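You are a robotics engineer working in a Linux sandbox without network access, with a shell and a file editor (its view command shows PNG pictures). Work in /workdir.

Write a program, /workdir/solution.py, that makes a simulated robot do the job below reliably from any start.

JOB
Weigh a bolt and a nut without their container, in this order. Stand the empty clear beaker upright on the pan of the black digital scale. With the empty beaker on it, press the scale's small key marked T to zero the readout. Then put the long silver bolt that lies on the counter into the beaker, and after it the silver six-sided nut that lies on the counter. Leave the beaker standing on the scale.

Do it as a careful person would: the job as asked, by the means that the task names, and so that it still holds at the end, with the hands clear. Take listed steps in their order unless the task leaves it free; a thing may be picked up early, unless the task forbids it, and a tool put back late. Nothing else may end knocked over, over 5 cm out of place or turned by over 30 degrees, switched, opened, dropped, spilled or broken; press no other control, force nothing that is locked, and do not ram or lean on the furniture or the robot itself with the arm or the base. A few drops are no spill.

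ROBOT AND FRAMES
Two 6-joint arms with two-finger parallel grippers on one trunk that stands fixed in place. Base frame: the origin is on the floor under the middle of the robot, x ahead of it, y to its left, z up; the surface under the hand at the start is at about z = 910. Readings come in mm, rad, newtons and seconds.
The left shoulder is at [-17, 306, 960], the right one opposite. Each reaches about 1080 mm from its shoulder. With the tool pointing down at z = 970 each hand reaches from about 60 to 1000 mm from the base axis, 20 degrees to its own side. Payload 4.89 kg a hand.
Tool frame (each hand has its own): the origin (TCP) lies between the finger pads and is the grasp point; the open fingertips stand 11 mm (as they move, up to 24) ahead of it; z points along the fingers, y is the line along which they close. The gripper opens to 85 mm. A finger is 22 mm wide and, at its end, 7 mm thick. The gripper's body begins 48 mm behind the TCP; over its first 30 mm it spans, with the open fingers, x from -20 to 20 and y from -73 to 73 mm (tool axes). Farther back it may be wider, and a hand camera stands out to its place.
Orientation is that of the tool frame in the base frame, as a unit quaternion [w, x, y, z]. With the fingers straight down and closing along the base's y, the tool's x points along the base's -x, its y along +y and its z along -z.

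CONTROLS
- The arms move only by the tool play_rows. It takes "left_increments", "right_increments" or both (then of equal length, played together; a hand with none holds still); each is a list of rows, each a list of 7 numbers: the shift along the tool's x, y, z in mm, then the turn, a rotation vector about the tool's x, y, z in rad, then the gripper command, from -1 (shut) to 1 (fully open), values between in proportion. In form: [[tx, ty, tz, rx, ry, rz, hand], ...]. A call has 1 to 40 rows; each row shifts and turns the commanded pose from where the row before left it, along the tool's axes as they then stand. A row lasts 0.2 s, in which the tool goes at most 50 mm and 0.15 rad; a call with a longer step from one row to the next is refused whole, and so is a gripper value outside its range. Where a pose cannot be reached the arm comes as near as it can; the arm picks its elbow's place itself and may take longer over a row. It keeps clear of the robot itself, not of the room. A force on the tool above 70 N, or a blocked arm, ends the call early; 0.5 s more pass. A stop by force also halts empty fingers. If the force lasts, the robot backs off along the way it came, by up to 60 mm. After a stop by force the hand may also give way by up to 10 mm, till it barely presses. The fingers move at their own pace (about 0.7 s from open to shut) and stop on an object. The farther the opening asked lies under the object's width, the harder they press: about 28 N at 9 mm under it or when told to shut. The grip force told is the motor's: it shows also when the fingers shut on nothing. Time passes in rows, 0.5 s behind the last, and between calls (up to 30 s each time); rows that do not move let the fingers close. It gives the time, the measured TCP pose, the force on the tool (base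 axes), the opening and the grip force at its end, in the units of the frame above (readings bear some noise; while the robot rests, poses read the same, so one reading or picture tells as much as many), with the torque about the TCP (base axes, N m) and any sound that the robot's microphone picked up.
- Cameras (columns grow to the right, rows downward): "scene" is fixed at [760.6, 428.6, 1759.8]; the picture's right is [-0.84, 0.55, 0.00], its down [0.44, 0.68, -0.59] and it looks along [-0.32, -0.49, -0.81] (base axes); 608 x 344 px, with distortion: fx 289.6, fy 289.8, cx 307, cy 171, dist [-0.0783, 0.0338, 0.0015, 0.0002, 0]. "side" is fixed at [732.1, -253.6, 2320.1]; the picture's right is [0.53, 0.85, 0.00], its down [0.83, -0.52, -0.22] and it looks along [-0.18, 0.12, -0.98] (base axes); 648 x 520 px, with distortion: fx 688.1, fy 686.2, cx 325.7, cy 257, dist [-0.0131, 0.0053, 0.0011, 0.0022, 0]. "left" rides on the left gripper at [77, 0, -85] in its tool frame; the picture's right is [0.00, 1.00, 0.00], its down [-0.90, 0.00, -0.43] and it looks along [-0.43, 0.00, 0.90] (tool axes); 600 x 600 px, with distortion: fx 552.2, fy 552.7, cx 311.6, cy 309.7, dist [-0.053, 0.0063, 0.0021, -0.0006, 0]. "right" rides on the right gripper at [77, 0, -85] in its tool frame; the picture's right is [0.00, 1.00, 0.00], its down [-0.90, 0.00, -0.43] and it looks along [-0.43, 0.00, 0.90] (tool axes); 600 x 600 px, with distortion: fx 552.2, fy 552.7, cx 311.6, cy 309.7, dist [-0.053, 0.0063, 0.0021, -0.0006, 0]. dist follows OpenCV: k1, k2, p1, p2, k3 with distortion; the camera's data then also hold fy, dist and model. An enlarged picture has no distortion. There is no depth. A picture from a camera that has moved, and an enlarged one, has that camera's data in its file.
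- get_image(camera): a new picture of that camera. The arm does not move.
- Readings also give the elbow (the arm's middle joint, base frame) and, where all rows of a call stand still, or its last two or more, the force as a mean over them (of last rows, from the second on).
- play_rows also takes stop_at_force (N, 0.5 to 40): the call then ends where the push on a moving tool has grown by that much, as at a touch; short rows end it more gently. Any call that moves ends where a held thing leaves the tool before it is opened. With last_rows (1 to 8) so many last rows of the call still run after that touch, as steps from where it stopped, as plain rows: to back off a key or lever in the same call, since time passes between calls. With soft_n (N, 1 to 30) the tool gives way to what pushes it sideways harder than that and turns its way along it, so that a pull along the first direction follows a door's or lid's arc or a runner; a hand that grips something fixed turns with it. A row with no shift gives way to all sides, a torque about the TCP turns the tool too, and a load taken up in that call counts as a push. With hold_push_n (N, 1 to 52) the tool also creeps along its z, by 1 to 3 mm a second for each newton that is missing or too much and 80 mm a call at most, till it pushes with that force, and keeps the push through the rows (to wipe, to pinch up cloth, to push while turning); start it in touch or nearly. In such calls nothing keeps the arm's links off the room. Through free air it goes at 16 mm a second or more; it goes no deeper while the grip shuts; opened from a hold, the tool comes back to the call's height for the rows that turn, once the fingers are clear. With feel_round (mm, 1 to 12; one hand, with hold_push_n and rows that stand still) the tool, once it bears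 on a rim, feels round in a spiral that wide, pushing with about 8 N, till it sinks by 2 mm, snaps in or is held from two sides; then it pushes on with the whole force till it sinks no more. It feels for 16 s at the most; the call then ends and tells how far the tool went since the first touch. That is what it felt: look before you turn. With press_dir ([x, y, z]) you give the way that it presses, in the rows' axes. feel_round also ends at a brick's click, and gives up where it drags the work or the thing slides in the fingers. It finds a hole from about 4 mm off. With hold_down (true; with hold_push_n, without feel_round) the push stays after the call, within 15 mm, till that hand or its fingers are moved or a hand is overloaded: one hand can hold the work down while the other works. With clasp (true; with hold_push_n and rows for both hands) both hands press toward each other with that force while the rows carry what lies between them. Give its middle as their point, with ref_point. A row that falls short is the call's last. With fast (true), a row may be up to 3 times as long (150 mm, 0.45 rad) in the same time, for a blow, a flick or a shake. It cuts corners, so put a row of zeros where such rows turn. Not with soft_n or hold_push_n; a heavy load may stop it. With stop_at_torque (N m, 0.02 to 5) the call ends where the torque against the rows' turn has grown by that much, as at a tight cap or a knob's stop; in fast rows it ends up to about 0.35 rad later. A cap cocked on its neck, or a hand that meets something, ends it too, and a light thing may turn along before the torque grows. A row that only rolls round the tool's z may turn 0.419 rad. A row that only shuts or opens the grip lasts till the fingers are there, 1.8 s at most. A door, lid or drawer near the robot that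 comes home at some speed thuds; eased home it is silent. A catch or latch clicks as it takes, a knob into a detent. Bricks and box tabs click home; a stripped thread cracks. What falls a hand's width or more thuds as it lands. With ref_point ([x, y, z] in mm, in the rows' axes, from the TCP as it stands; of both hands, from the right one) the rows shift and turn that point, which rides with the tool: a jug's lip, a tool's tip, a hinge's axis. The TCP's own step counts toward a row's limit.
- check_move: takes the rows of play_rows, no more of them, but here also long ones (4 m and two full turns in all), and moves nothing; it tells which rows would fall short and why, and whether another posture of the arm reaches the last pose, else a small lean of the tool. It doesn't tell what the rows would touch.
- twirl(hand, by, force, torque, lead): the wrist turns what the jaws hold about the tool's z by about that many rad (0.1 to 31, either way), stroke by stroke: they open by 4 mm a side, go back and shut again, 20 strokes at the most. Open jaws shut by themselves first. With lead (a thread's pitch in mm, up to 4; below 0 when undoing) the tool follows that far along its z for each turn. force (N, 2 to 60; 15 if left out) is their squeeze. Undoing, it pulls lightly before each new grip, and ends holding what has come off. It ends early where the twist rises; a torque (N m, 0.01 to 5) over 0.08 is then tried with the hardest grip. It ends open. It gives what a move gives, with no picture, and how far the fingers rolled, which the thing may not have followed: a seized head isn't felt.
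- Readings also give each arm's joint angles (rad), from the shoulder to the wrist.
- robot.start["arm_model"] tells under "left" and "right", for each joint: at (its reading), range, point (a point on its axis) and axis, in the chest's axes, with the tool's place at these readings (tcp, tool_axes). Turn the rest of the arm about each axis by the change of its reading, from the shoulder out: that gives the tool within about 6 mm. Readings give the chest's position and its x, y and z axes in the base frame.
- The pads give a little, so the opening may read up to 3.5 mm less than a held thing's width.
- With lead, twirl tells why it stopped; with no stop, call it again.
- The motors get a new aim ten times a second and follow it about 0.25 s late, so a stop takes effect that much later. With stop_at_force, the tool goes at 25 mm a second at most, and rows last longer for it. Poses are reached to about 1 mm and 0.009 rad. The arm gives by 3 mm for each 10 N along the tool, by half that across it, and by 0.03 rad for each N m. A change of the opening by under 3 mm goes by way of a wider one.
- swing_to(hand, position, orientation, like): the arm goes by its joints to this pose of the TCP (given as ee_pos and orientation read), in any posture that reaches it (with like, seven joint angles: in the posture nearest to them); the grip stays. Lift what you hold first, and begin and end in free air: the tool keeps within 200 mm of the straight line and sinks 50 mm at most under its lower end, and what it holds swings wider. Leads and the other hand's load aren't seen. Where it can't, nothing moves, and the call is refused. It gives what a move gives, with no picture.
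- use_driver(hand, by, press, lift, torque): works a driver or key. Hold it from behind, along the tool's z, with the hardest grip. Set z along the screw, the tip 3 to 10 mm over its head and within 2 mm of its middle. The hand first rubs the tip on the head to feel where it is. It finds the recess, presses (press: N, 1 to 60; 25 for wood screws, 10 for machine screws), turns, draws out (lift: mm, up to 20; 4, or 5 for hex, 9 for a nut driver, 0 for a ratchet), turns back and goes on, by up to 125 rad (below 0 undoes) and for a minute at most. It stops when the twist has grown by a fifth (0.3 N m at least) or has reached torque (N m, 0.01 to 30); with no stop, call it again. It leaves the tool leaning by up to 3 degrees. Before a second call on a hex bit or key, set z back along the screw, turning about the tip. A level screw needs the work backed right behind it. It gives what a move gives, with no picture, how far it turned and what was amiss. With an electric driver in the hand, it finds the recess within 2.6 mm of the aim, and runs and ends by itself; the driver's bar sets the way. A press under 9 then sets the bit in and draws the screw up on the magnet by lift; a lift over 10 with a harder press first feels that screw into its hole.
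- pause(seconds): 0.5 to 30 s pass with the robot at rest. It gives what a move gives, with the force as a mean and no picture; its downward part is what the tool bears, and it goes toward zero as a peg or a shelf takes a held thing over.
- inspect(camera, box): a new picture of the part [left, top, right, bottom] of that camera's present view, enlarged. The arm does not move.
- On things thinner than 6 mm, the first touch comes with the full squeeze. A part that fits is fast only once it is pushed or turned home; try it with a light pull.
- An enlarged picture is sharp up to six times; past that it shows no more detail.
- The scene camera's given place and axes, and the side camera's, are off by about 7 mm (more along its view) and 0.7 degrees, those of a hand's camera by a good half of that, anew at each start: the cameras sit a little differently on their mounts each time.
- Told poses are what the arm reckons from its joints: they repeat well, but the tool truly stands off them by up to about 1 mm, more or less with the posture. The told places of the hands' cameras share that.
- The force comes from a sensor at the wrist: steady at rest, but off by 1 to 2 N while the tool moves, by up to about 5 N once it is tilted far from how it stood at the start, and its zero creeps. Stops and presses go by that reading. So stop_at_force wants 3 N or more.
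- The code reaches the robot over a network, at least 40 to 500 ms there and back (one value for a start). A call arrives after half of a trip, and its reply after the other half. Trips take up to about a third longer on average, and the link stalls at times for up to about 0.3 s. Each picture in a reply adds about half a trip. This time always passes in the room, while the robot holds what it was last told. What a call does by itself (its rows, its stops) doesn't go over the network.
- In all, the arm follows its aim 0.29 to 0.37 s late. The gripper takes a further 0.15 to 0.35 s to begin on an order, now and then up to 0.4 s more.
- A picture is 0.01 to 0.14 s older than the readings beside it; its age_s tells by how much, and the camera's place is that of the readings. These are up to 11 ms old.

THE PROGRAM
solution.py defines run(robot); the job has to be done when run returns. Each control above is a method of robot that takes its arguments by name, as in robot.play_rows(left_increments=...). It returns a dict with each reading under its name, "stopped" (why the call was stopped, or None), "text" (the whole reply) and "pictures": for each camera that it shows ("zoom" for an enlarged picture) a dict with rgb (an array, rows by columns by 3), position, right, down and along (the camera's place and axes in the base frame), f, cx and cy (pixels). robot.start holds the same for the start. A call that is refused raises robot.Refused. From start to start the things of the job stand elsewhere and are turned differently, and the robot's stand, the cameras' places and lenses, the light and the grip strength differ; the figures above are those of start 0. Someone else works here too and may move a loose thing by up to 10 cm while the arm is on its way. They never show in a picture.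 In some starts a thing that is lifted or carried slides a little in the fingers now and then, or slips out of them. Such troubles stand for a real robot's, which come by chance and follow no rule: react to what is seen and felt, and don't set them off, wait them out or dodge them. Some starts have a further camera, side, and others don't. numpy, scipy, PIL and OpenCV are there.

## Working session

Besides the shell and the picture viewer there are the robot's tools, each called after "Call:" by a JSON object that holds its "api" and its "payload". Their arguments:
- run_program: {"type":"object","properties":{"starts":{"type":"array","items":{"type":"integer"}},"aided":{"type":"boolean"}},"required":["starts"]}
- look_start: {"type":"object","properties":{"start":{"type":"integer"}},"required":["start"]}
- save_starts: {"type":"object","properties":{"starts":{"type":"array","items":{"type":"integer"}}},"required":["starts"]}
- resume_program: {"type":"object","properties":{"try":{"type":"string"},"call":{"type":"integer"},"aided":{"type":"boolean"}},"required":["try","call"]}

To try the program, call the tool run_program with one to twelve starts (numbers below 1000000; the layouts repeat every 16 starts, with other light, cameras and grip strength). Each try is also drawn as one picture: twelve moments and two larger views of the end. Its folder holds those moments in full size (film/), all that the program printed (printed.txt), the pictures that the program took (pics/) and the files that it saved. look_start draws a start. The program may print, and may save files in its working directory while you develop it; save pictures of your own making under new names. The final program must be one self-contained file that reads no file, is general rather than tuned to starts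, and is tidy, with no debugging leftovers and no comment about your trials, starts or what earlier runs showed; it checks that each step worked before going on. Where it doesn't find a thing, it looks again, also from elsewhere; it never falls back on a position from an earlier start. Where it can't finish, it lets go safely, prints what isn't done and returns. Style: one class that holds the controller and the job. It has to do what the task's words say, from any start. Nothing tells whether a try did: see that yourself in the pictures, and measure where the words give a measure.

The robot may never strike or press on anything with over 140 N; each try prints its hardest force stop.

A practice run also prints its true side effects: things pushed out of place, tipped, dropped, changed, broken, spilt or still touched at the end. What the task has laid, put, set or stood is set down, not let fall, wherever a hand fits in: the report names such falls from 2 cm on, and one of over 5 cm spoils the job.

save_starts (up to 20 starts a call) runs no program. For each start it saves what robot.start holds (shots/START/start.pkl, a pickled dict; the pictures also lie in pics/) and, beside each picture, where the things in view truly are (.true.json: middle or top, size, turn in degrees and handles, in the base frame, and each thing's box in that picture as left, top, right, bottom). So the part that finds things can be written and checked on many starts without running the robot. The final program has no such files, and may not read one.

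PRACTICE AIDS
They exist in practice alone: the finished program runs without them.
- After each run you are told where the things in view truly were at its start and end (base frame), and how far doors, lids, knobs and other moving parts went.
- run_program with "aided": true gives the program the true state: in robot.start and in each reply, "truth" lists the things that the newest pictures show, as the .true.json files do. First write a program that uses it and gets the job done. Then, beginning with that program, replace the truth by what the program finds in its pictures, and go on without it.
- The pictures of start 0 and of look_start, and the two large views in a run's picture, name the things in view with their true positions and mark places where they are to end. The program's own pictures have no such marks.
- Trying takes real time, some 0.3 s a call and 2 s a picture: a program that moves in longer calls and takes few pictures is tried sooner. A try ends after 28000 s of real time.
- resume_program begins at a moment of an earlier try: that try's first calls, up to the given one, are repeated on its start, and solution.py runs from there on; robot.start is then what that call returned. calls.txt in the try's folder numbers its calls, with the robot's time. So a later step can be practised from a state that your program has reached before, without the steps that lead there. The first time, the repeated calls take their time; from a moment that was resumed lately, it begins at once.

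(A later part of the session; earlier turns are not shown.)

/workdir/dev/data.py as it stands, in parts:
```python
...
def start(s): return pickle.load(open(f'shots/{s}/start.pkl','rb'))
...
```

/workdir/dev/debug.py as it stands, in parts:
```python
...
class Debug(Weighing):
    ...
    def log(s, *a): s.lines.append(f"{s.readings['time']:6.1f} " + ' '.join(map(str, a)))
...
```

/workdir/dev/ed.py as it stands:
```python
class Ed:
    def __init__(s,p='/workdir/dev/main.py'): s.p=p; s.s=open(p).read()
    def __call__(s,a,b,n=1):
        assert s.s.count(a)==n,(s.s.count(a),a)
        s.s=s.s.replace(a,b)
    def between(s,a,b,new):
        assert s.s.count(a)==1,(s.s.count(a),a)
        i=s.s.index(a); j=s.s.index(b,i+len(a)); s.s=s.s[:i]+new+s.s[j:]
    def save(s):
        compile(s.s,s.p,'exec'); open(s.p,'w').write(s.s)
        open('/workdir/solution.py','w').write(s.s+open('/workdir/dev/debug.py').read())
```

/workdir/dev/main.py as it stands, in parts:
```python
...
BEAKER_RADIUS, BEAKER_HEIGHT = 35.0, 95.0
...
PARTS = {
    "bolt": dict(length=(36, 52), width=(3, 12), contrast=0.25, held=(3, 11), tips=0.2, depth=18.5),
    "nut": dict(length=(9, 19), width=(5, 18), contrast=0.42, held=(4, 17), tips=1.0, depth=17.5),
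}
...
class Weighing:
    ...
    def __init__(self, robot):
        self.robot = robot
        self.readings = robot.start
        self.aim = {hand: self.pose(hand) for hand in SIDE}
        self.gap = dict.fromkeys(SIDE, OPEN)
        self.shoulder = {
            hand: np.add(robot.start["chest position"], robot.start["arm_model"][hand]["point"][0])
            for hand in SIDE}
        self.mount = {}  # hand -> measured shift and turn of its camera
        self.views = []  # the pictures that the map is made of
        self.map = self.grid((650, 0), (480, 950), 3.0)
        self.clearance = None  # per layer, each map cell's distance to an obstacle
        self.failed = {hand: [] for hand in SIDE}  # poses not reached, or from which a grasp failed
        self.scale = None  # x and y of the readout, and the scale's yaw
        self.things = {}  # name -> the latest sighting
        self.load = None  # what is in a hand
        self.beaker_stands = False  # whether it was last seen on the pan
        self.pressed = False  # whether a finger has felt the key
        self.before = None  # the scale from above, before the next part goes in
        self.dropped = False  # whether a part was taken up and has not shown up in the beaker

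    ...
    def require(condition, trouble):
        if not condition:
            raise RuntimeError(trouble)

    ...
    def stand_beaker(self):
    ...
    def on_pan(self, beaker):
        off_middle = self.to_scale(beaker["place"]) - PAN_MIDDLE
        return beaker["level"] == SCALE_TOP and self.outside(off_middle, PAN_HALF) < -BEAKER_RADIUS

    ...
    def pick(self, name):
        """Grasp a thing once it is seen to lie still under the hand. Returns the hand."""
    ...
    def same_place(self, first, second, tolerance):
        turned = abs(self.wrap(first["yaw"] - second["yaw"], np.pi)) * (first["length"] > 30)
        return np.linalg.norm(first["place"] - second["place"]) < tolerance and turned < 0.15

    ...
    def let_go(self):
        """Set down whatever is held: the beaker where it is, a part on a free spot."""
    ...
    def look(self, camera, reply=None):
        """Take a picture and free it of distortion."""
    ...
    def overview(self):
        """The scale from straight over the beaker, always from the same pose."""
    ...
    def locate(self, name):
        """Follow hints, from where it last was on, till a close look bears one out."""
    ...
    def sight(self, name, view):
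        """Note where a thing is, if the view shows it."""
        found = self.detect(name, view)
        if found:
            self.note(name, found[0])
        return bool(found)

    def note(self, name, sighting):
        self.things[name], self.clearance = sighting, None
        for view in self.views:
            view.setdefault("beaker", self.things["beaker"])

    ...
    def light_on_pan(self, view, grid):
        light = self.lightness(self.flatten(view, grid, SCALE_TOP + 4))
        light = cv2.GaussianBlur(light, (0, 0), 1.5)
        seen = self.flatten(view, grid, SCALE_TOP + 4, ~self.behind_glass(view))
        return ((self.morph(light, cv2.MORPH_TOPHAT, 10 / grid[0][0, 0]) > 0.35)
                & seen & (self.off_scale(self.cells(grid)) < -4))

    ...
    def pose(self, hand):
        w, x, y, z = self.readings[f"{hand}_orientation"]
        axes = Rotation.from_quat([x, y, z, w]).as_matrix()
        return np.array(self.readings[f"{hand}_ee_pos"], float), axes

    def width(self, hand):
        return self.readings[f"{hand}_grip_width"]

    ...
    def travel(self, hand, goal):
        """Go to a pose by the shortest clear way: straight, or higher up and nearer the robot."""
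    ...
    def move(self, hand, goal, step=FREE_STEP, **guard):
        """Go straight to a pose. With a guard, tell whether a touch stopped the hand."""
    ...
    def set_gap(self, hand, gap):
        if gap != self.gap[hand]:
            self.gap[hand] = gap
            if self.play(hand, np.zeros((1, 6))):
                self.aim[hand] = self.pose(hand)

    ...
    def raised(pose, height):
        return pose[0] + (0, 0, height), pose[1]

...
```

Call:
{"api": "run_program", "payload": {"starts": [1013,200,201,202,204,206,208,209], "aided": true}}

```text
start 1013: the program ran to its end; ended at 216 s after 106 calls; force stops 0; side effects: none; picture: runs/019_start1013/film.png
truly, at the start (base frame, mm): lab beaker middle [445.0, -146.0, 957.0], turned -102.0 degrees; kitchen scale pan top [538.0, 3.0, 928.0], turned -90.0 degrees; kitchen scale tare button middle [434.0, -52.0, 929.0], slid to -0.0 (shut 0.0, open 2.0); 40 mm M5 bolt middle [582.0, 282.0, 914.0], turned -141.0 degrees; M8 nut middle [621.0, 405.0, 913.0], turned 102.0 degrees; insulating tape middle [500.0, 333.0, 919.0], turned -90.0 degrees; kitchen scale middle [520.0, 3.0, 919.0], turned -90.0 degrees
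truly, at the end (base frame, mm): lab beaker middle [542.0, 5.0, 975.0], turned -103.0 degrees; kitchen scale pan top [538.0, 3.0, 928.0], turned -90.0 degrees; kitchen scale tare button middle [434.0, -52.0, 929.0], slid to -0.0 (shut 0.0, open 2.0); 40 mm M5 bolt middle [540.0, 8.0, 936.0], turned -99.0 degrees; M8 nut middle [556.0, 2.0, 935.0], turned 120.0 degrees; small carton right flap middle [540.0, 583.0, 1020.0], turned to -0.0 degrees (shut 0.0, open 150.0); black printer door middle [648.0, -592.0, 1132.0], turned to 0.0 degrees (shut 0.0, open 100.0); small carton left flap middle [540.0, 688.0, 1020.0], turned to -0.0 degrees (shut 0.0, open 150.0); small carton middle [540.0, 635.0, 964.0], turned -90.0 degrees; black printer head middle [770.0, -576.0, 1240.0], slid to -0.0 (shut -70.0, open 100.0); insulating tape middle [500.0, 333.0, 919.0], turned -90.0 degrees; large carton right flap middle [613.0, 842.0, 1075.0], turned to -0.0 degrees (shut 0.0, open 150.0)
truly, parts that move: kitchen scale tare button slides from 0 (shut) to 2 (open) mm: -0 at the start, -0 to 1.5 on the way, -0 at the end; small carton right flap turns from 0 (shut) to 150 (open) degrees: -0 at the start, -0 to -0 on the way, -0 at the end; small carton left flap turns from 0 (shut) to 150 (open) degrees: -0 at the start, -0 to -0 on the way, -0 at the end; large carton right flap turns from 0 (shut) to 150 (open) degrees: -0 at the start, -0 to -0 on the way, -0 at the end; black printer door turns from 0 (shut) to 100 (open) degrees: 0 at the start, 0 to 0 on the way, 0 at the end; black printer head slides from -70 (shut) to 100 (open) mm: -0 at the start, -0 to -0 on the way, -0 at the end
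Done: find the scale
Done: stand the beaker on the scale
Done: zero the readout
Done: put the bolt into the beaker
Done: put the nut into the beaker
cpu 20

start 200: the program ran to its end; ended at 314 s after 161 calls; force stops 0; side effects: none; picture: runs/019_start200/film.png
truly, at the start (base frame, mm): lab beaker middle [486.0, -498.0, 957.0], turned 67.0 degrees; kitchen scale pan top [632.0, -50.0, 928.0], turned -90.0 degrees; kitchen scale tare button middle [528.0, -105.0, 929.0], slid to -0.0 (shut 0.0, open 2.0); 40 mm M5 bolt middle [371.0, 49.0, 914.0], turned 144.0 degrees; M8 nut middle [806.0, 335.0, 913.0], turned 13.0 degrees; kitchen scale middle [614.0, -50.0, 919.0], turned -90.0 degrees; black printer door middle [648.0, -592.0, 1132.0], turned to 0.0 degrees (shut 0.0, open 100.0); insulating tape middle [594.0, 280.0, 919.0], turned -90.0 degrees; black printer head middle [770.0, -576.0, 1240.0], slid to -0.0 (shut -70.0, open 100.0)
truly, at the end (base frame, mm): lab beaker middle [631.0, -52.0, 975.0], turned 68.0 degrees; kitchen scale pan top [632.0, -50.0, 928.0], turned -90.0 degrees; kitchen scale tare button middle [528.0, -105.0, 929.0], slid to -0.0 (shut 0.0, open 2.0); 40 mm M5 bolt middle [638.0, -59.0, 935.0], turned 56.0 degrees; M8 nut middle [630.0, -48.0, 935.0], turned 95.0 degrees; small carton right flap middle [540.0, 583.0, 1020.0], turned to -0.0 degrees (shut 0.0, open 150.0); black printer door middle [648.0, -592.0, 1132.0], turned to 0.0 degrees (shut 0.0, open 100.0); small carton left flap middle [540.0, 688.0, 1020.0], turned to -0.0 degrees (shut 0.0, open 150.0); small carton middle [540.0, 635.0, 964.0], turned -90.0 degrees; black printer head middle [770.0, -576.0, 1240.0], slid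 to -0.0 (shut -70.0, open 100.0); large carton right flap middle [613.0, 842.0, 1075.0], turned to -0.0 degrees (shut 0.0, open 150.0)
truly, parts that move: kitchen scale tare button slides from 0 (shut) to 2 (open) mm: -0 at the start, -0 to 1.5 on the way, -0 at the end; black printer door turns from 0 (shut) to 100 (open) degrees: 0 at the start, 0 to 0 on the way, 0 at the end; black printer head slides from -70 (shut) to 100 (open) mm: -0 at the start, -0 to -0 on the way, -0 at the end; small carton right flap turns from 0 (shut) to 150 (open) degrees: -0 at the start, -0 to -0 on the way, -0 at the end; small carton left flap turns from 0 (shut) to 150 (open) degrees: -0 at the start, -0 to -0 on the way, -0 at the end; large carton right flap turns from 0 (shut) to 150 (open) degrees: -0 at the start, -0 to -0 on the way, -0 at the end
Done: find the scale
Done: stand the beaker on the scale
Done: zero the readout
STAGED drop bolt 90
Trying to put the bolt into the beaker: the bolt slipped out of the fingers
Done: put the bolt into the beaker
STAGED drop nut 90
Trying to put the nut into the beaker: the nut slipped out of the fingers
Done: put the nut into the beaker
cpu 31

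start 201: the program ran to its end; ended at 478 s after 212 calls; force stops 0; side effects: none; picture: runs/019_start201/film.png
truly, at the start (base frame, mm): lab beaker middle [493.0, -613.0, 957.0], turned 119.0 degrees; kitchen scale pan top [538.0, -169.0, 928.0], turned -90.0 degrees; kitchen scale tare button middle [434.0, -224.0, 929.0], slid to -0.0 (shut 0.0, open 2.0); 40 mm M5 bolt middle [463.0, 55.0, 914.0], turned 143.0 degrees; M8 nut middle [782.0, 89.0, 913.0], turned 45.0 degrees; black printer door middle [648.0, -542.0, 1132.0], turned to 0.0 degrees (shut 0.0, open 100.0); black printer head middle [770.0, -526.0, 1240.0], slid to -0.0 (shut -70.0, open 100.0); insulating tape middle [500.0, 161.0, 919.0], turned -90.0 degrees; kitchen scale middle [520.0, -169.0, 919.0], turned -90.0 degrees; black 3D printer middle [800.0, -564.0, 1113.0], turned -90.0 degrees
truly, at the end (base frame, mm): lab beaker middle [540.0, -171.0, 975.0], turned 119.0 degrees; kitchen scale pan top [538.0, -169.0, 928.0], turned -90.0 degrees; kitchen scale tare button middle [434.0, -224.0, 929.0], slid to -0.0 (shut 0.0, open 2.0); 40 mm M5 bolt middle [543.0, -172.0, 935.0], turned 107.0 degrees; M8 nut middle [532.0, -168.0, 938.0], turned 94.0 degrees; black printer door middle [648.0, -542.0, 1132.0], turned to 0.0 degrees (shut 0.0, open 100.0); small carton middle [540.0, 685.0, 964.0], turned -90.0 degrees; black printer head middle [770.0, -526.0, 1240.0], slid to -0.0 (shut -70.0, open 100.0)
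truly, parts that move: kitchen scale tare button slides from 0 (shut) to 2 (open) mm: -0 at the start, -0 to 1.5 on the way, -0 at the end; black printer door turns from 0 (shut) to 100 (open) degrees: 0 at the start, 0 to 0 on the way, 0 at the end; black printer head slides from -70 (shut) to 100 (open) mm: -0 at the start, -0 to -0 on the way, -0 at the end; small carton right flap turns from 0 (shut) to 150 (open) degrees: -0 at the start, -0 to -0 on the way, -0 at the end; small carton left flap turns from 0 (shut) to 150 (open) degrees: -0 at the start, -0 to -0 on the way, -0 at the end
Done: find the scale
Done: stand the beaker on the scale
Done: zero the readout
STAGED drop bolt 45
Trying to put the bolt into the beaker: the bolt slipped out of the fingers
Trying to put the bolt into the beaker: the bolt has to be laid in the open and taken anew
Done: put the bolt into the beaker
STAGED drop nut 60
Trying to put the nut into the beaker: the nut slipped out of the fingers
Done: put the nut into the beaker
cpu 40

start 202: the program ran to its end; ended at 253 s after 113 calls; force stops 0; side effects: none; picture: runs/019_start202/film.png
truly, at the start (base frame, mm): lab beaker middle [593.0, -270.0, 957.0], turned 71.0 degrees; kitchen scale pan top [689.0, 0.0, 928.0], turned -90.0 degrees; kitchen scale tare button middle [585.0, -55.0, 929.0], slid to -0.0 (shut 0.0, open 2.0); 40 mm M5 bolt middle [357.0, 229.0, 914.0], turned 83.0 degrees; M8 nut middle [879.0, 79.0, 913.0], turned 74.0 degrees; black printer door middle [648.0, -542.0, 1132.0], turned to 0.0 degrees (shut 0.0, open 100.0)
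truly, at the end (base frame, mm): lab beaker middle [611.0, 16.0, 975.0], turned 78.0 degrees; kitchen scale pan top [689.0, 0.0, 928.0], turned -90.0 degrees; kitchen scale tare button middle [585.0, -55.0, 929.0], slid to -0.0 (shut 0.0, open 2.0); 40 mm M5 bolt middle [690.0, 59.0, 931.0], turned -170.0 degrees; M8 nut middle [879.0, 79.0, 913.0], turned 74.0 degrees; black printer door middle [648.0, -542.0, 1132.0], turned to 0.0 degrees (shut 0.0, open 100.0); small carton right flap middle [540.0, 633.0, 1020.0], turned to -0.0 degrees (shut 0.0, open 150.0); small carton left flap middle [540.0, 738.0, 1020.0], turned to -0.0 degrees (shut 0.0, open 150.0); small carton middle [540.0, 685.0, 964.0], turned -90.0 degrees; black printer head middle [770.0, -526.0, 1240.0], slid to -0.0 (shut -70.0, open 100.0)
truly, parts that move: kitchen scale tare button slides from 0 (shut) to 2 (open) mm: -0 at the start, -0 to 1.6 on the way, -0 at the end; black printer door turns from 0 (shut) to 100 (open) degrees: 0 at the start, 0 to 0 on the way, 0 at the end; small carton right flap turns from 0 (shut) to 150 (open) degrees: -0 at the start, -0 to -0 on the way, -0 at the end; small carton left flap turns from 0 (shut) to 150 (open) degrees: -0 at the start, -0 to -0 on the way, -0 at the end; black printer head slides from -70 (shut) to 100 (open) mm: -0 at the start, -0 to -0 on the way, -0 at the end
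Done: find the scale
Done: stand the beaker on the scale
Done: zero the readout
STAGED drop bolt 90
Trying to put the bolt into the beaker: the bolt slipped out of the fingers
Trying to put the bolt into the beaker: the left hand did not get to its pose
Trying to put the bolt into the beaker: the left hand did not get to its pose
Trying to put the bolt into the beaker: the readout is not seen from above
Trying to put the bolt into the beaker: the readout is not seen from above
Trying to put the bolt into the beaker: the readout is not seen from above
Trying to put the bolt into the beaker: the readout is not seen from above
Trying to put the bolt into the beaker: the readout is not seen from above
Not done: put the bolt into the beaker; put the nut into the beaker
cpu 21

start 204: the program ran to its end; ended at 356 s after 185 calls; force stops 0; side effects: none; picture: runs/019_start204/film.png
truly, at the start (base frame, mm): lab beaker middle [421.0, -146.0, 957.0], turned -96.0 degrees; kitchen scale pan top [538.0, 125.0, 928.0], turned -90.0 degrees; kitchen scale tare button middle [434.0, 70.0, 929.0], slid to -0.0 (shut 0.0, open 2.0); 40 mm M5 bolt middle [647.0, 282.0, 914.0], turned -138.0 degrees; M8 nut middle [690.0, 440.0, 913.0], turned 148.0 degrees; kitchen scale middle [520.0, 125.0, 919.0], turned -90.0 degrees; insulating tape middle [500.0, 455.0, 919.0], turned -90.0 degrees; small carton right flap middle [540.0, 633.0, 1020.0], turned to -0.0 degrees (shut 0.0, open 150.0)
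truly, at the end (base frame, mm): lab beaker middle [538.0, 126.0, 975.0], turned -96.0 degrees; kitchen scale pan top [538.0, 125.0, 928.0], turned -90.0 degrees; kitchen scale tare button middle [434.0, 70.0, 929.0], slid to -0.0 (shut 0.0, open 2.0); 40 mm M5 bolt middle [533.0, 128.0, 934.0], turned -119.0 degrees; M8 nut middle [543.0, 120.0, 935.0], turned -84.0 degrees; black printer door middle [648.0, -542.0, 1132.0], turned to 0.0 degrees (shut 0.0, open 100.0); small carton right flap middle [540.0, 633.0, 1020.0], turned to -0.0 degrees (shut 0.0, open 150.0); small carton left flap middle [540.0, 738.0, 1020.0], turned to -0.0 degrees (shut 0.0, open 150.0); insulating tape middle [500.0, 455.0, 919.0], turned -90.0 degrees; small carton middle [540.0, 685.0, 964.0], turned -90.0 degrees; black printer head middle [770.0, -526.0, 1240.0], slid to -0.0 (shut -70.0, open 100.0)
truly, parts that move: kitchen scale tare button slides from 0 (shut) to 2 (open) mm: -0 at the start, -0 to 1.5 on the way, -0 at the end; small carton right flap turns from 0 (shut) to 150 (open) degrees: -0 at the start, -0 to -0 on the way, -0 at the end; small carton left flap turns from 0 (shut) to 150 (open) degrees: -0 at the start, -0 to -0 on the way, -0 at the end; black printer door turns from 0 (shut) to 100 (open) degrees: 0 at the start, 0 to 0 on the way, 0 at the end; black printer head slides from -70 (shut) to 100 (open) mm: -0 at the start, -0 to -0 on the way, -0 at the end
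Done: find the scale
Done: stand the beaker on the scale
Done: zero the readout
Trying to put the bolt into the beaker: the bolt slipped out of the fingers
STAGED drop bolt 90
Trying to put the bolt into the beaker: the bolt slipped out of the fingers
Done: put the bolt into the beaker
Trying to put the nut into the beaker: the nut slipped out of the fingers
STAGED drop nut 90
Trying to put the nut into the beaker: the nut slipped out of the fingers
Done: put the nut into the beaker
cpu 30

start 206: the program ran to its end; ended at 295 s after 139 calls; force stops 0; side effects: none; picture: runs/019_start206/film.png
truly, at the start (base frame, mm): lab beaker middle [394.0, -124.0, 957.0], turned -69.0 degrees; kitchen scale pan top [538.0, 193.0, 928.0], turned -90.0 degrees; kitchen scale tare button middle [434.0, 138.0, 929.0], slid to -0.0 (shut 0.0, open 2.0); 40 mm M5 bolt middle [373.0, 226.0, 914.0], turned -120.0 degrees; M8 nut middle [508.0, 362.0, 913.0], turned -114.0 degrees; kitchen scale middle [520.0, 193.0, 919.0], turned -90.0 degrees
truly, at the end (base frame, mm): lab beaker middle [537.0, 194.0, 975.0], turned -70.0 degrees; kitchen scale pan top [538.0, 193.0, 928.0], turned -90.0 degrees; kitchen scale tare button middle [434.0, 138.0, 929.0], slid to -0.0 (shut 0.0, open 2.0); 40 mm M5 bolt middle [538.0, 199.0, 935.0], turned 14.0 degrees; M8 nut middle [549.0, 174.0, 935.0], turned -10.0 degrees; black printer door middle [648.0, -542.0, 1132.0], turned to 0.0 degrees (shut 0.0, open 100.0); small carton right flap middle [540.0, 633.0, 1020.0], turned to -0.0 degrees (shut 0.0, open 150.0); insulating tape middle [500.0, 523.0, 919.0], turned -90.0 degrees; small carton middle [540.0, 685.0, 964.0], turned -90.0 degrees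; black printer head middle [770.0, -526.0, 1240.0], slid to -0.0 (shut -70.0, open 100.0)
truly, parts that move: kitchen scale tare button slides from 0 (shut) to 2 (open) mm: -0 at the start, -0 to 1.5 on the way, -0 at the end; small carton right flap turns from 0 (shut) to 150 (open) degrees: -0 at the start, -0 to -0 on the way, -0 at the end; small carton left flap turns from 0 (shut) to 150 (open) degrees: -0 at the start, -0 to -0 on the way, -0 at the end; black printer door turns from 0 (shut) to 100 (open) degrees: 0 at the start, 0 to 0 on the way, 0 at the end; black printer head slides from -70 (shut) to 100 (open) mm: -0 at the start, -0 to -0 on the way, -0 at the end
Done: find the scale
Done: stand the beaker on the scale
Done: zero the readout
STAGED drop bolt 0
Trying to put the bolt into the beaker: the bolt slipped out of the fingers
Done: put the bolt into the beaker
STAGED drop nut 90
Trying to put the nut into the beaker: the nut slipped out of the fingers
Trying to put the nut into the beaker: the nut slipped out of the fingers
Done: put the nut into the beaker
cpu 23

start 208: the program ran to its end; ended at 338 s after 176 calls; force stops 0; side effects: none; picture: runs/019_start208/film.png
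truly, at the start (base frame, mm): lab beaker middle [537.0, -502.0, 957.0], turned 161.0 degrees; kitchen scale pan top [538.0, -54.0, 928.0], turned -90.0 degrees; kitchen scale tare button middle [434.0, -109.0, 929.0], slid to -0.0 (shut 0.0, open 2.0); 40 mm M5 bolt middle [670.0, 263.0, 914.0], turned -24.0 degrees; M8 nut middle [746.0, 126.0, 913.0], turned 134.0 degrees; black printer door middle [648.0, -542.0, 1132.0], turned to 0.0 degrees (shut 0.0, open 100.0); kitchen scale middle [520.0, -54.0, 919.0], turned -90.0 degrees; black printer head middle [770.0, -526.0, 1240.0], slid to -0.0 (shut -70.0, open 100.0); insulating tape middle [500.0, 276.0, 919.0], turned -90.0 degrees
truly, at the end (base frame, mm): lab beaker middle [541.0, -56.0, 975.0], turned 161.0 degrees; kitchen scale pan top [538.0, -54.0, 928.0], turned -90.0 degrees; kitchen scale tare button middle [434.0, -109.0, 929.0], slid to -0.0 (shut 0.0, open 2.0); 40 mm M5 bolt middle [540.0, -52.0, 935.0], turned -106.0 degrees; M8 nut middle [526.0, -50.0, 935.0], turned 73.0 degrees; black printer door middle [648.0, -542.0, 1132.0], turned to 0.0 degrees (shut 0.0, open 100.0); small carton middle [540.0, 685.0, 964.0], turned -90.0 degrees; black printer head middle [770.0, -526.0, 1240.0], slid to -0.0 (shut -70.0, open 100.0); insulating tape middle [500.0, 276.0, 919.0], turned -90.0 degrees
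truly, parts that move: kitchen scale tare button slides from 0 (shut) to 2 (open) mm: -0 at the start, -0 to 1.5 on the way, -0 at the end; black printer door turns from 0 (shut) to 100 (open) degrees: 0 at the start, 0 to 0 on the way, 0 at the end; black printer head slides from -70 (shut) to 100 (open) mm: -0 at the start, -0 to -0 on the way, -0 at the end; small carton right flap turns from 0 (shut) to 150 (open) degrees: -0 at the start, -0 to -0 on the way, -0 at the end; small carton left flap turns from 0 (shut) to 150 (open) degrees: -0 at the start, -0 to -0 on the way, -0 at the end
Done: find the scale
Done: stand the beaker on the scale
Done: zero the readout
STAGED drop bolt 52
Trying to put the bolt into the beaker: the bolt slipped out of the fingers
Trying to put the bolt into the beaker: the bolt has to be laid in the open and taken anew
Done: put the bolt into the beaker
STAGED drop nut 60
Trying to put the nut into the beaker: the nut slipped out of the fingers
Done: put the nut into the beaker
cpu 31

start 209: the program ran to its end; ended at 302 s after 159 calls; force stops 0; side effects: none; picture: runs/019_start209/film.png
truly, at the start (base frame, mm): lab beaker middle [663.0, -293.0, 957.0], turned 35.0 degrees; kitchen scale pan top [538.0, 67.0, 928.0], turned -90.0 degrees; kitchen scale tare button middle [434.0, 12.0, 929.0], slid to -0.0 (shut 0.0, open 2.0); 40 mm M5 bolt middle [612.0, 220.0, 914.0], turned -3.0 degrees; M8 nut middle [804.0, 194.0, 913.0], turned 66.0 degrees; kitchen scale middle [520.0, 67.0, 919.0], turned -90.0 degrees; black printer door middle [648.0, -542.0, 1132.0], turned to 0.0 degrees (shut 0.0, open 100.0)
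truly, at the end (base frame, mm): lab beaker middle [540.0, 65.0, 975.0], turned 37.0 degrees; kitchen scale pan top [538.0, 67.0, 928.0], turned -90.0 degrees; kitchen scale tare button middle [434.0, 12.0, 929.0], slid to -0.0 (shut 0.0, open 2.0); 40 mm M5 bolt middle [541.0, 65.0, 935.0], turned 95.0 degrees; M8 nut middle [541.0, 69.0, 941.0], turned 35.0 degrees; black printer door middle [648.0, -542.0, 1132.0], turned to 0.0 degrees (shut 0.0, open 100.0); small carton right flap middle [540.0, 633.0, 1020.0], turned to -0.0 degrees (shut 0.0, open 150.0); small carton middle [540.0, 685.0, 964.0], turned -90.0 degrees; insulating tape middle [500.0, 397.0, 919.0], turned -90.0 degrees; black printer head middle [770.0, -526.0, 1240.0], slid to -0.0 (shut -70.0, open 100.0)
truly, parts that move: kitchen scale tare button slides from 0 (shut) to 2 (open) mm: -0 at the start, -0 to 1.5 on the way, -0 at the end; black printer door turns from 0 (shut) to 100 (open) degrees: 0 at the start, 0 to 0 on the way, 0 at the end; small carton right flap turns from 0 (shut) to 150 (open) degrees: -0 at the start, -0 to -0 on the way, -0 at the end; small carton left flap turns from 0 (shut) to 150 (open) degrees: -0 at the start, -0 to -0 on the way, -0 at the end; black printer head slides from -70 (shut) to 100 (open) mm: -0 at the start, -0 to -0 on the way, -0 at the end
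Done: find the scale
Done: stand the beaker on the scale
Done: zero the readout
STAGED drop bolt 70
Trying to put the bolt into the beaker: the bolt slipped out of the fingers
Done: put the bolt into the beaker
STAGED drop nut 60
Trying to put the nut into the beaker: the nut slipped out of the fingers
Done: put the nut into the beaker
cpu 28
```

```bash
cd /workdir && cp dev/main.py solution.py && grep -n -A45 "STAGED" runs/019_start202/log.txt | cut -c1-220; grep -n -B22 "STAGED" runs/019_start202/log.txt | cut -c1-150 | head -24
```

```text
121: 172.8 STAGED drop bolt 90
122- 174.8    l 1 [ 732.7   76.8 1063.1] yaw 90 lean 0 w 12.7   thud
123- 174.8         TRUE 40 mm M5 bolt ([690.0, 59.0, 931.0], -170.0, 60)
124- 176.5    l 1 [ 732.7   76.8 1063.1] yaw 90 lean 0 w 0.0   
125- 178.3    l 4 [ 732.7   76.9 1065.1] yaw 90 lean 0 w 0.0   
126- 178.3 TROUBLE the bolt slipped out of the fingers
127- 178.3 STEP put the bolt into the beaker
128- 180.6    l 6 [ 642.9   77.  1127.4] yaw 90 lean 0 w 0.0   
129- 187.5    l 29 [ 586.3  -31.9 1128.1] yaw -110 lean 26 w 0.0   
130- 189.5    l 5 [ 676.3  -32.  1128.2] yaw -110 lean 26 w 0.0   
131- 191.7    l 1 [ 676.4  -31.9 1128.2] yaw -110 lean 26 w 85.3   
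132- 191.7    look left 27
133- 194.6    l 5 [ 586.7  -32.5 1128. ] yaw -110 lean 25 w 85.3   
134- 199.2    l 18 [ 595.5   76.9 1127.8] yaw -0 lean 0 w 85.3   
135- 201.4    l 6 [ 685.3   77.6 1104.8] yaw -0 lean 0 w 85.3   
136- 201.4    look left 28
137- 201.4    detect bolt in [28] [(array([689. ,  60.7]), -171, 928.0, -43.74, 45.2)] true ([690.0, 59.0, 931.0], -170.0)
138- 204.7    l 6 [ 644.2   44.5 1104.8] yaw 20 lean 0 w 85.3   
139- 204.7    look left 29
140- 204.7    detect bolt in [29] [(array([688.9,  60.7]), -171, 928.0, -4.98, 44.3)] true ([690.0, 59.0, 931.0], -170.0)
141- 207.9    l 5 [ 624.3   53.7 1140.7] yaw 6 lean 0 w 85.3   
142- 207.9    look left 30
143- 215.2    l 26 [ 753.2   71.2 1140.2] yaw -171 lean 0 w 85.3   
144- 215.2    look left 31
145- 220.1    l 14 [ 684.6  125.7 1140.4] yaw -86 lean 0 w 85.3   
146- 220.1    look left 32
147- 224.4    l 11 [ 745.2   93.5 1140.4] yaw -149 lean 0 w 85.3   
148- 224.4    look left 33
149- 224.4    plan bolt left [688.9  60.7 946.3] gap 62.0 room 0.0
150- 227.4    l 1 [ 745.2   93.6 1140.5] yaw -149 lean 0 w 62.4   
151- 230.8    l 12 [688.8  62.4 993. ] yaw -81 lean 2 w 64.0   
152- 230.8         TRUE lab beaker ([611.0, 17.0, 975.0], 79.0, 0)
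153- 232.4    l 3 [688.9  61.9 993. ] yaw -81 lean 2 w 64.0   
154- 232.4         TRUE lab beaker ([611.0, 16.0, 975.0], 79.0, 0)
155- 232.4 TROUBLE the left hand did not get to its pose
156- 232.4 STEP put the bolt into the beaker
157- 234.7    l 6 [ 684.6   57.5 1114. ] yaw -81 lean 0 w 62.4   
158- 234.7         TRUE lab beaker ([611.0, 16.0, 975.0], 78.0, 0)
159- 236.3    l 3 [ 684.6   57.6 1113.9] yaw -81 lean 0 w 62.4   
160- 236.3 TROUBLE the left hand did not get to its pose
161- 236.3 STEP put the bolt into the beaker
162- 239.0    l 8 [ 675.   -32.6 1127.8] yaw -110 lean 25 w 62.4   
163- 240.8    l 1 [ 675.1  -32.4 1127.8] yaw -110 lean 25 w 85.3   
164- 240.8    look left 34
165- 240.8 TROUBLE the readout is not seen from above
166- 240.8 STEP put the bolt into the beaker
99- 141.9    plan bolt left [356.  229.7 933.7] gap 26.0 room 196.3
100- 144.6    l 1 [ 307.6  230.2 1086.2] yaw -0 lean 0 w 25.9   
101- 148.4    l 14 [355.7 230.  965.7] yaw 84 lean 0 w 25.9   
102- 148.4    look left 25
103- 148.4    detect bolt in [25] [(array([356.3, 230. ]), 82, 910.0, -13.23, 43.6)] true ([357.0, 229.0, 914.0], 83.0)
104- 151.3    l 6 [355.8 229.9 938.1] yaw 84 lean 0 w 25.9 3.5  
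105- 153.4    l 8 [356.9 229.7 933.9] yaw 84 lean 0 w 25.9 3 stopped in row 6 (left hand): the force on the tool changed by as much as w 
106- 155.2    l 4 [356.9 229.7 933.9] yaw 84 lean 0 w 25.9   
107- 155.2    look left 26
108- 155.2    detect bolt in [26] [] true ([357.0, 229.0, 914.0], 83.0)
109- 157.7    l 1 [355.8 229.9 934.5] yaw 85 lean 0 w 7.6   
110- 157.7         TRUE 40 mm M5 bolt ([356.0, 229.0, 914.0], 85.0, 6)
111- 160.0    l 6 [356.3 229.9 966.2] yaw 85 lean 0 w 7.6   
112- 160.0         TRUE 40 mm M5 bolt ([356.0, 229.0, 946.0], 85.0, 6)
113- 164.7    l 17 [688.1 125.  967.8] yaw 90 lean 0 w 6.8   
114- 164.7         TRUE 40 mm M5 bolt ([688.0, 124.0, 948.0], 89.0, 34)
115- 167.1    l 7 [ 687.8  125.1 1062.6] yaw 90 lean 0 w 6.8   
116- 167.1         TRUE 40 mm M5 bolt ([688.0, 124.0, 1043.0], 89.0, 34)
117- 170.0    l 9 [ 687.8   -0.5 1062.3] yaw 90 lean 0 w 6.8   
118- 170.0         TRUE 40 mm M5 bolt ([688.0, -1.0, 1043.0], 89.0, 34)
119- 172.8    l 9 [ 732.7   76.9 1063.2] yaw 90 lean 0 w 6.8   
120- 172.8         TRUE 40 mm M5 bolt ([733.0, 76.0, 1044.0], 89.0, 33)
121: 172.8 STAGED drop bolt 90
```

View /workdir/runs/019_start202/film.png

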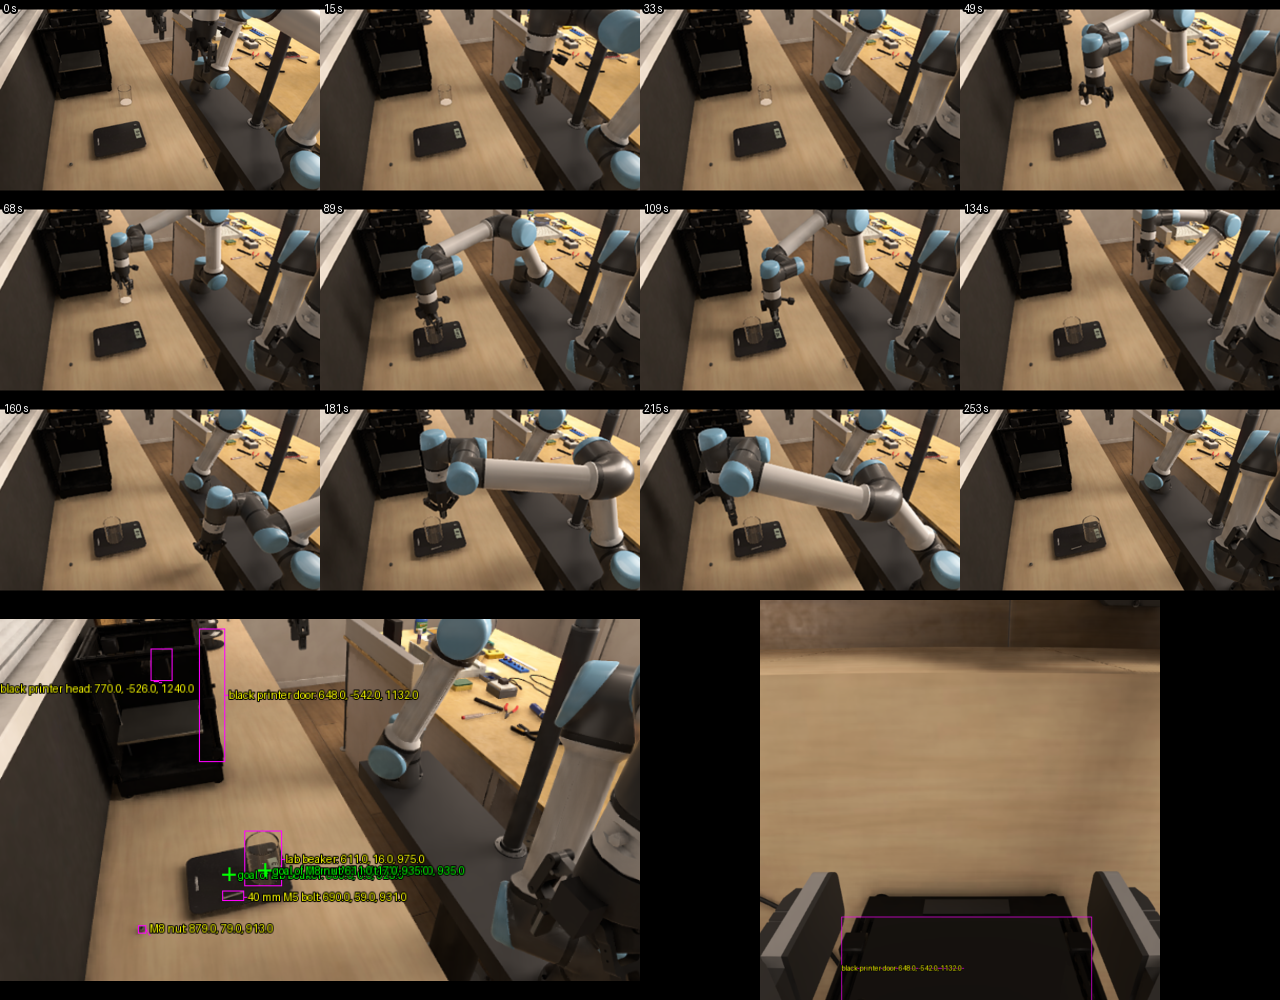

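```bash
cd /workdir && cat > /tmp/e.py <<'EOF'
import sys; sys.path.insert(0,'/workdir/dev')
from ed import Ed
rep=Ed()
rep('''        self.beaker_stands = False  # whether it was last seen on the pan
''','''        self.beaker_stands = False  # whether it has been seen on the pan since the last trouble
''')
rep('''        self.before = None  # the scale from above, before the next part goes in
''','''        self.unloaded = None  # the scale from above, before any part is handled
        self.before = None  # the same, before the next part goes in
''')
rep('''                worked = False
''','''                worked = self.beaker_stands = False
''')
rep('''    def stand_beaker(self):
        self.locate("beaker")
        if not self.on_pan(self.things["beaker"]):
''','''    def stand_beaker(self):
        """Stand the beaker on the pan, unless it is there already."""
        if self.beaker_stands:
            return
        self.locate("beaker")
        if not self.on_pan(self.things["beaker"]):
            self.before = None
''')
rep('''    def zero_readout(self):
''','''    def zero_readout(self):
        self.stand_beaker()
''')
rep('''        if not self.beaker_stands:
            self.stand_beaker()
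            self.before = None
        if self.before is None:
            self.before = self.overview()
''','''        self.stand_beaker()
        if not (self.before and self.same_place(self.before["beaker"], self.things["beaker"], 8)):
            self.before = self.overview()
            self.unloaded = self.unloaded or self.before
''')
rep('''with_key=False):
                return view
''','''with_key=False):
                view["beaker"] = self.things["beaker"]
                return view
''')
rep('self.light_on_pan(self.before, grid), cv2.MORPH_DILATE, 3 / cell)','self.light_on_pan(self.unloaded, grid), cv2.MORPH_DILATE, 3 / cell)')
rep('''            self.beaker_stands = (self.sight("beaker", self.look(hand))
                                  and self.on_pan(self.things["beaker"]))
            self.require(self.beaker_stands, "the beaker is no longer seen on the pan")
''','''            stands = self.sight("beaker", self.look(hand)) and self.on_pan(self.things["beaker"])
            self.require(stands, "the beaker is no longer seen on the pan")
''')
rep('''            self.travel(hand, self.raised(grasp, hover))
            if not self.sight''','''            self.approach(hand, name, self.raised(grasp, hover))
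            if not self.sight''')
rep('''    def close_on(self, hand, name, grasp):
''','''    def approach(self, hand, name, pose):
        """Go to a pose over a thing; beside the beaker, feel the way down past its rim."""
        if name in PARTS and np.linalg.norm(pose[0][:2] - self.things["beaker"]["place"]) < 150:
            self.travel(hand, self.raised(pose, BEAKER_HEIGHT))
            blocked = self.move(hand, pose, 5, stop_at_force=4)
            self.require(not blocked, f"the hand met something beside the {name}")
        else:
            self.travel(hand, pose)

    def close_on(self, hand, name, grasp):
''')
rep.save()
EOF
python3 /tmp/e.py; awk 'length>100 {print FILENAME": "FNR": "length}' dev/main.py
cat > dev/fault.py <<'EOF'

_Plain = Debug
class Debug(_Plain):
    def __init__(s, robot):
        super().__init__(robot)
        b = s.truth['lab beaker']['centre']
        robot.start['pictures'].pop('side', None)
        s.mode = {593: 'drop+front', 601: 'side25', 663: 'off-nut', 445: 'off-tare', 570: 'drop-in'}.get(int(b[0]), 'drop+front')
        print('MODE', s.mode); s.did = set()
    def shove(s, d, off=False):
        old = s.things['beaker']; hand = s.pick('beaker')
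        s.move(hand, s.raised(s.aim[hand], 12), 10); s.move(hand, (s.aim[hand][0] + (*d, 0), s.aim[hand][1]), 20)
        s.let_go(); s.move(hand, s.raised(s.aim[hand], 60)); s.note('beaker', old); print('STAGED shove', d); s.log('STAGED shove', d)
    def once(s, k):
        if k in s.did: return False
        s.did.add(k); return True
    def zero_readout(s):
        if s.mode == 'off-tare' and s.once('z'): s.shove((0, -140))
        super().zero_readout()
    def put_in(s, part):
        if part == 'nut' and s.mode == 'off-nut' and s.once('n'): s.shove((0, -140))
        if part == 'nut' and s.mode == 'side25' and s.once('n'): s.shove((-20, -22))
        super().put_in(part)
    def lower_into_beaker(s, hand, part):
        if not s.mode.startswith('drop') or not s.once(part) or (part == 'nut' and s.mode != 'drop-in'): return super().lower_into_beaker(hand, part)
        r = 0 if s.mode == 'drop-in' else 68
        p = (s.aim[hand][0] + (0, r, 0), s.aim[hand][1])
        s.move(hand, p, 15); print('STAGED drop', part, r); s.log('STAGED drop', part, r)
        s.set_gap(hand, s.width(hand) + 6); s.set_gap(hand, 0.0)
        try: s.move(hand, s.raised(p, 2))
        finally:
            if s.mode == 'drop+front': s.shove((-77, -10))
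EOF
cat dev/main.py dev/debug.py dev/fault.py > solution.py
```

```text
(no output)
```

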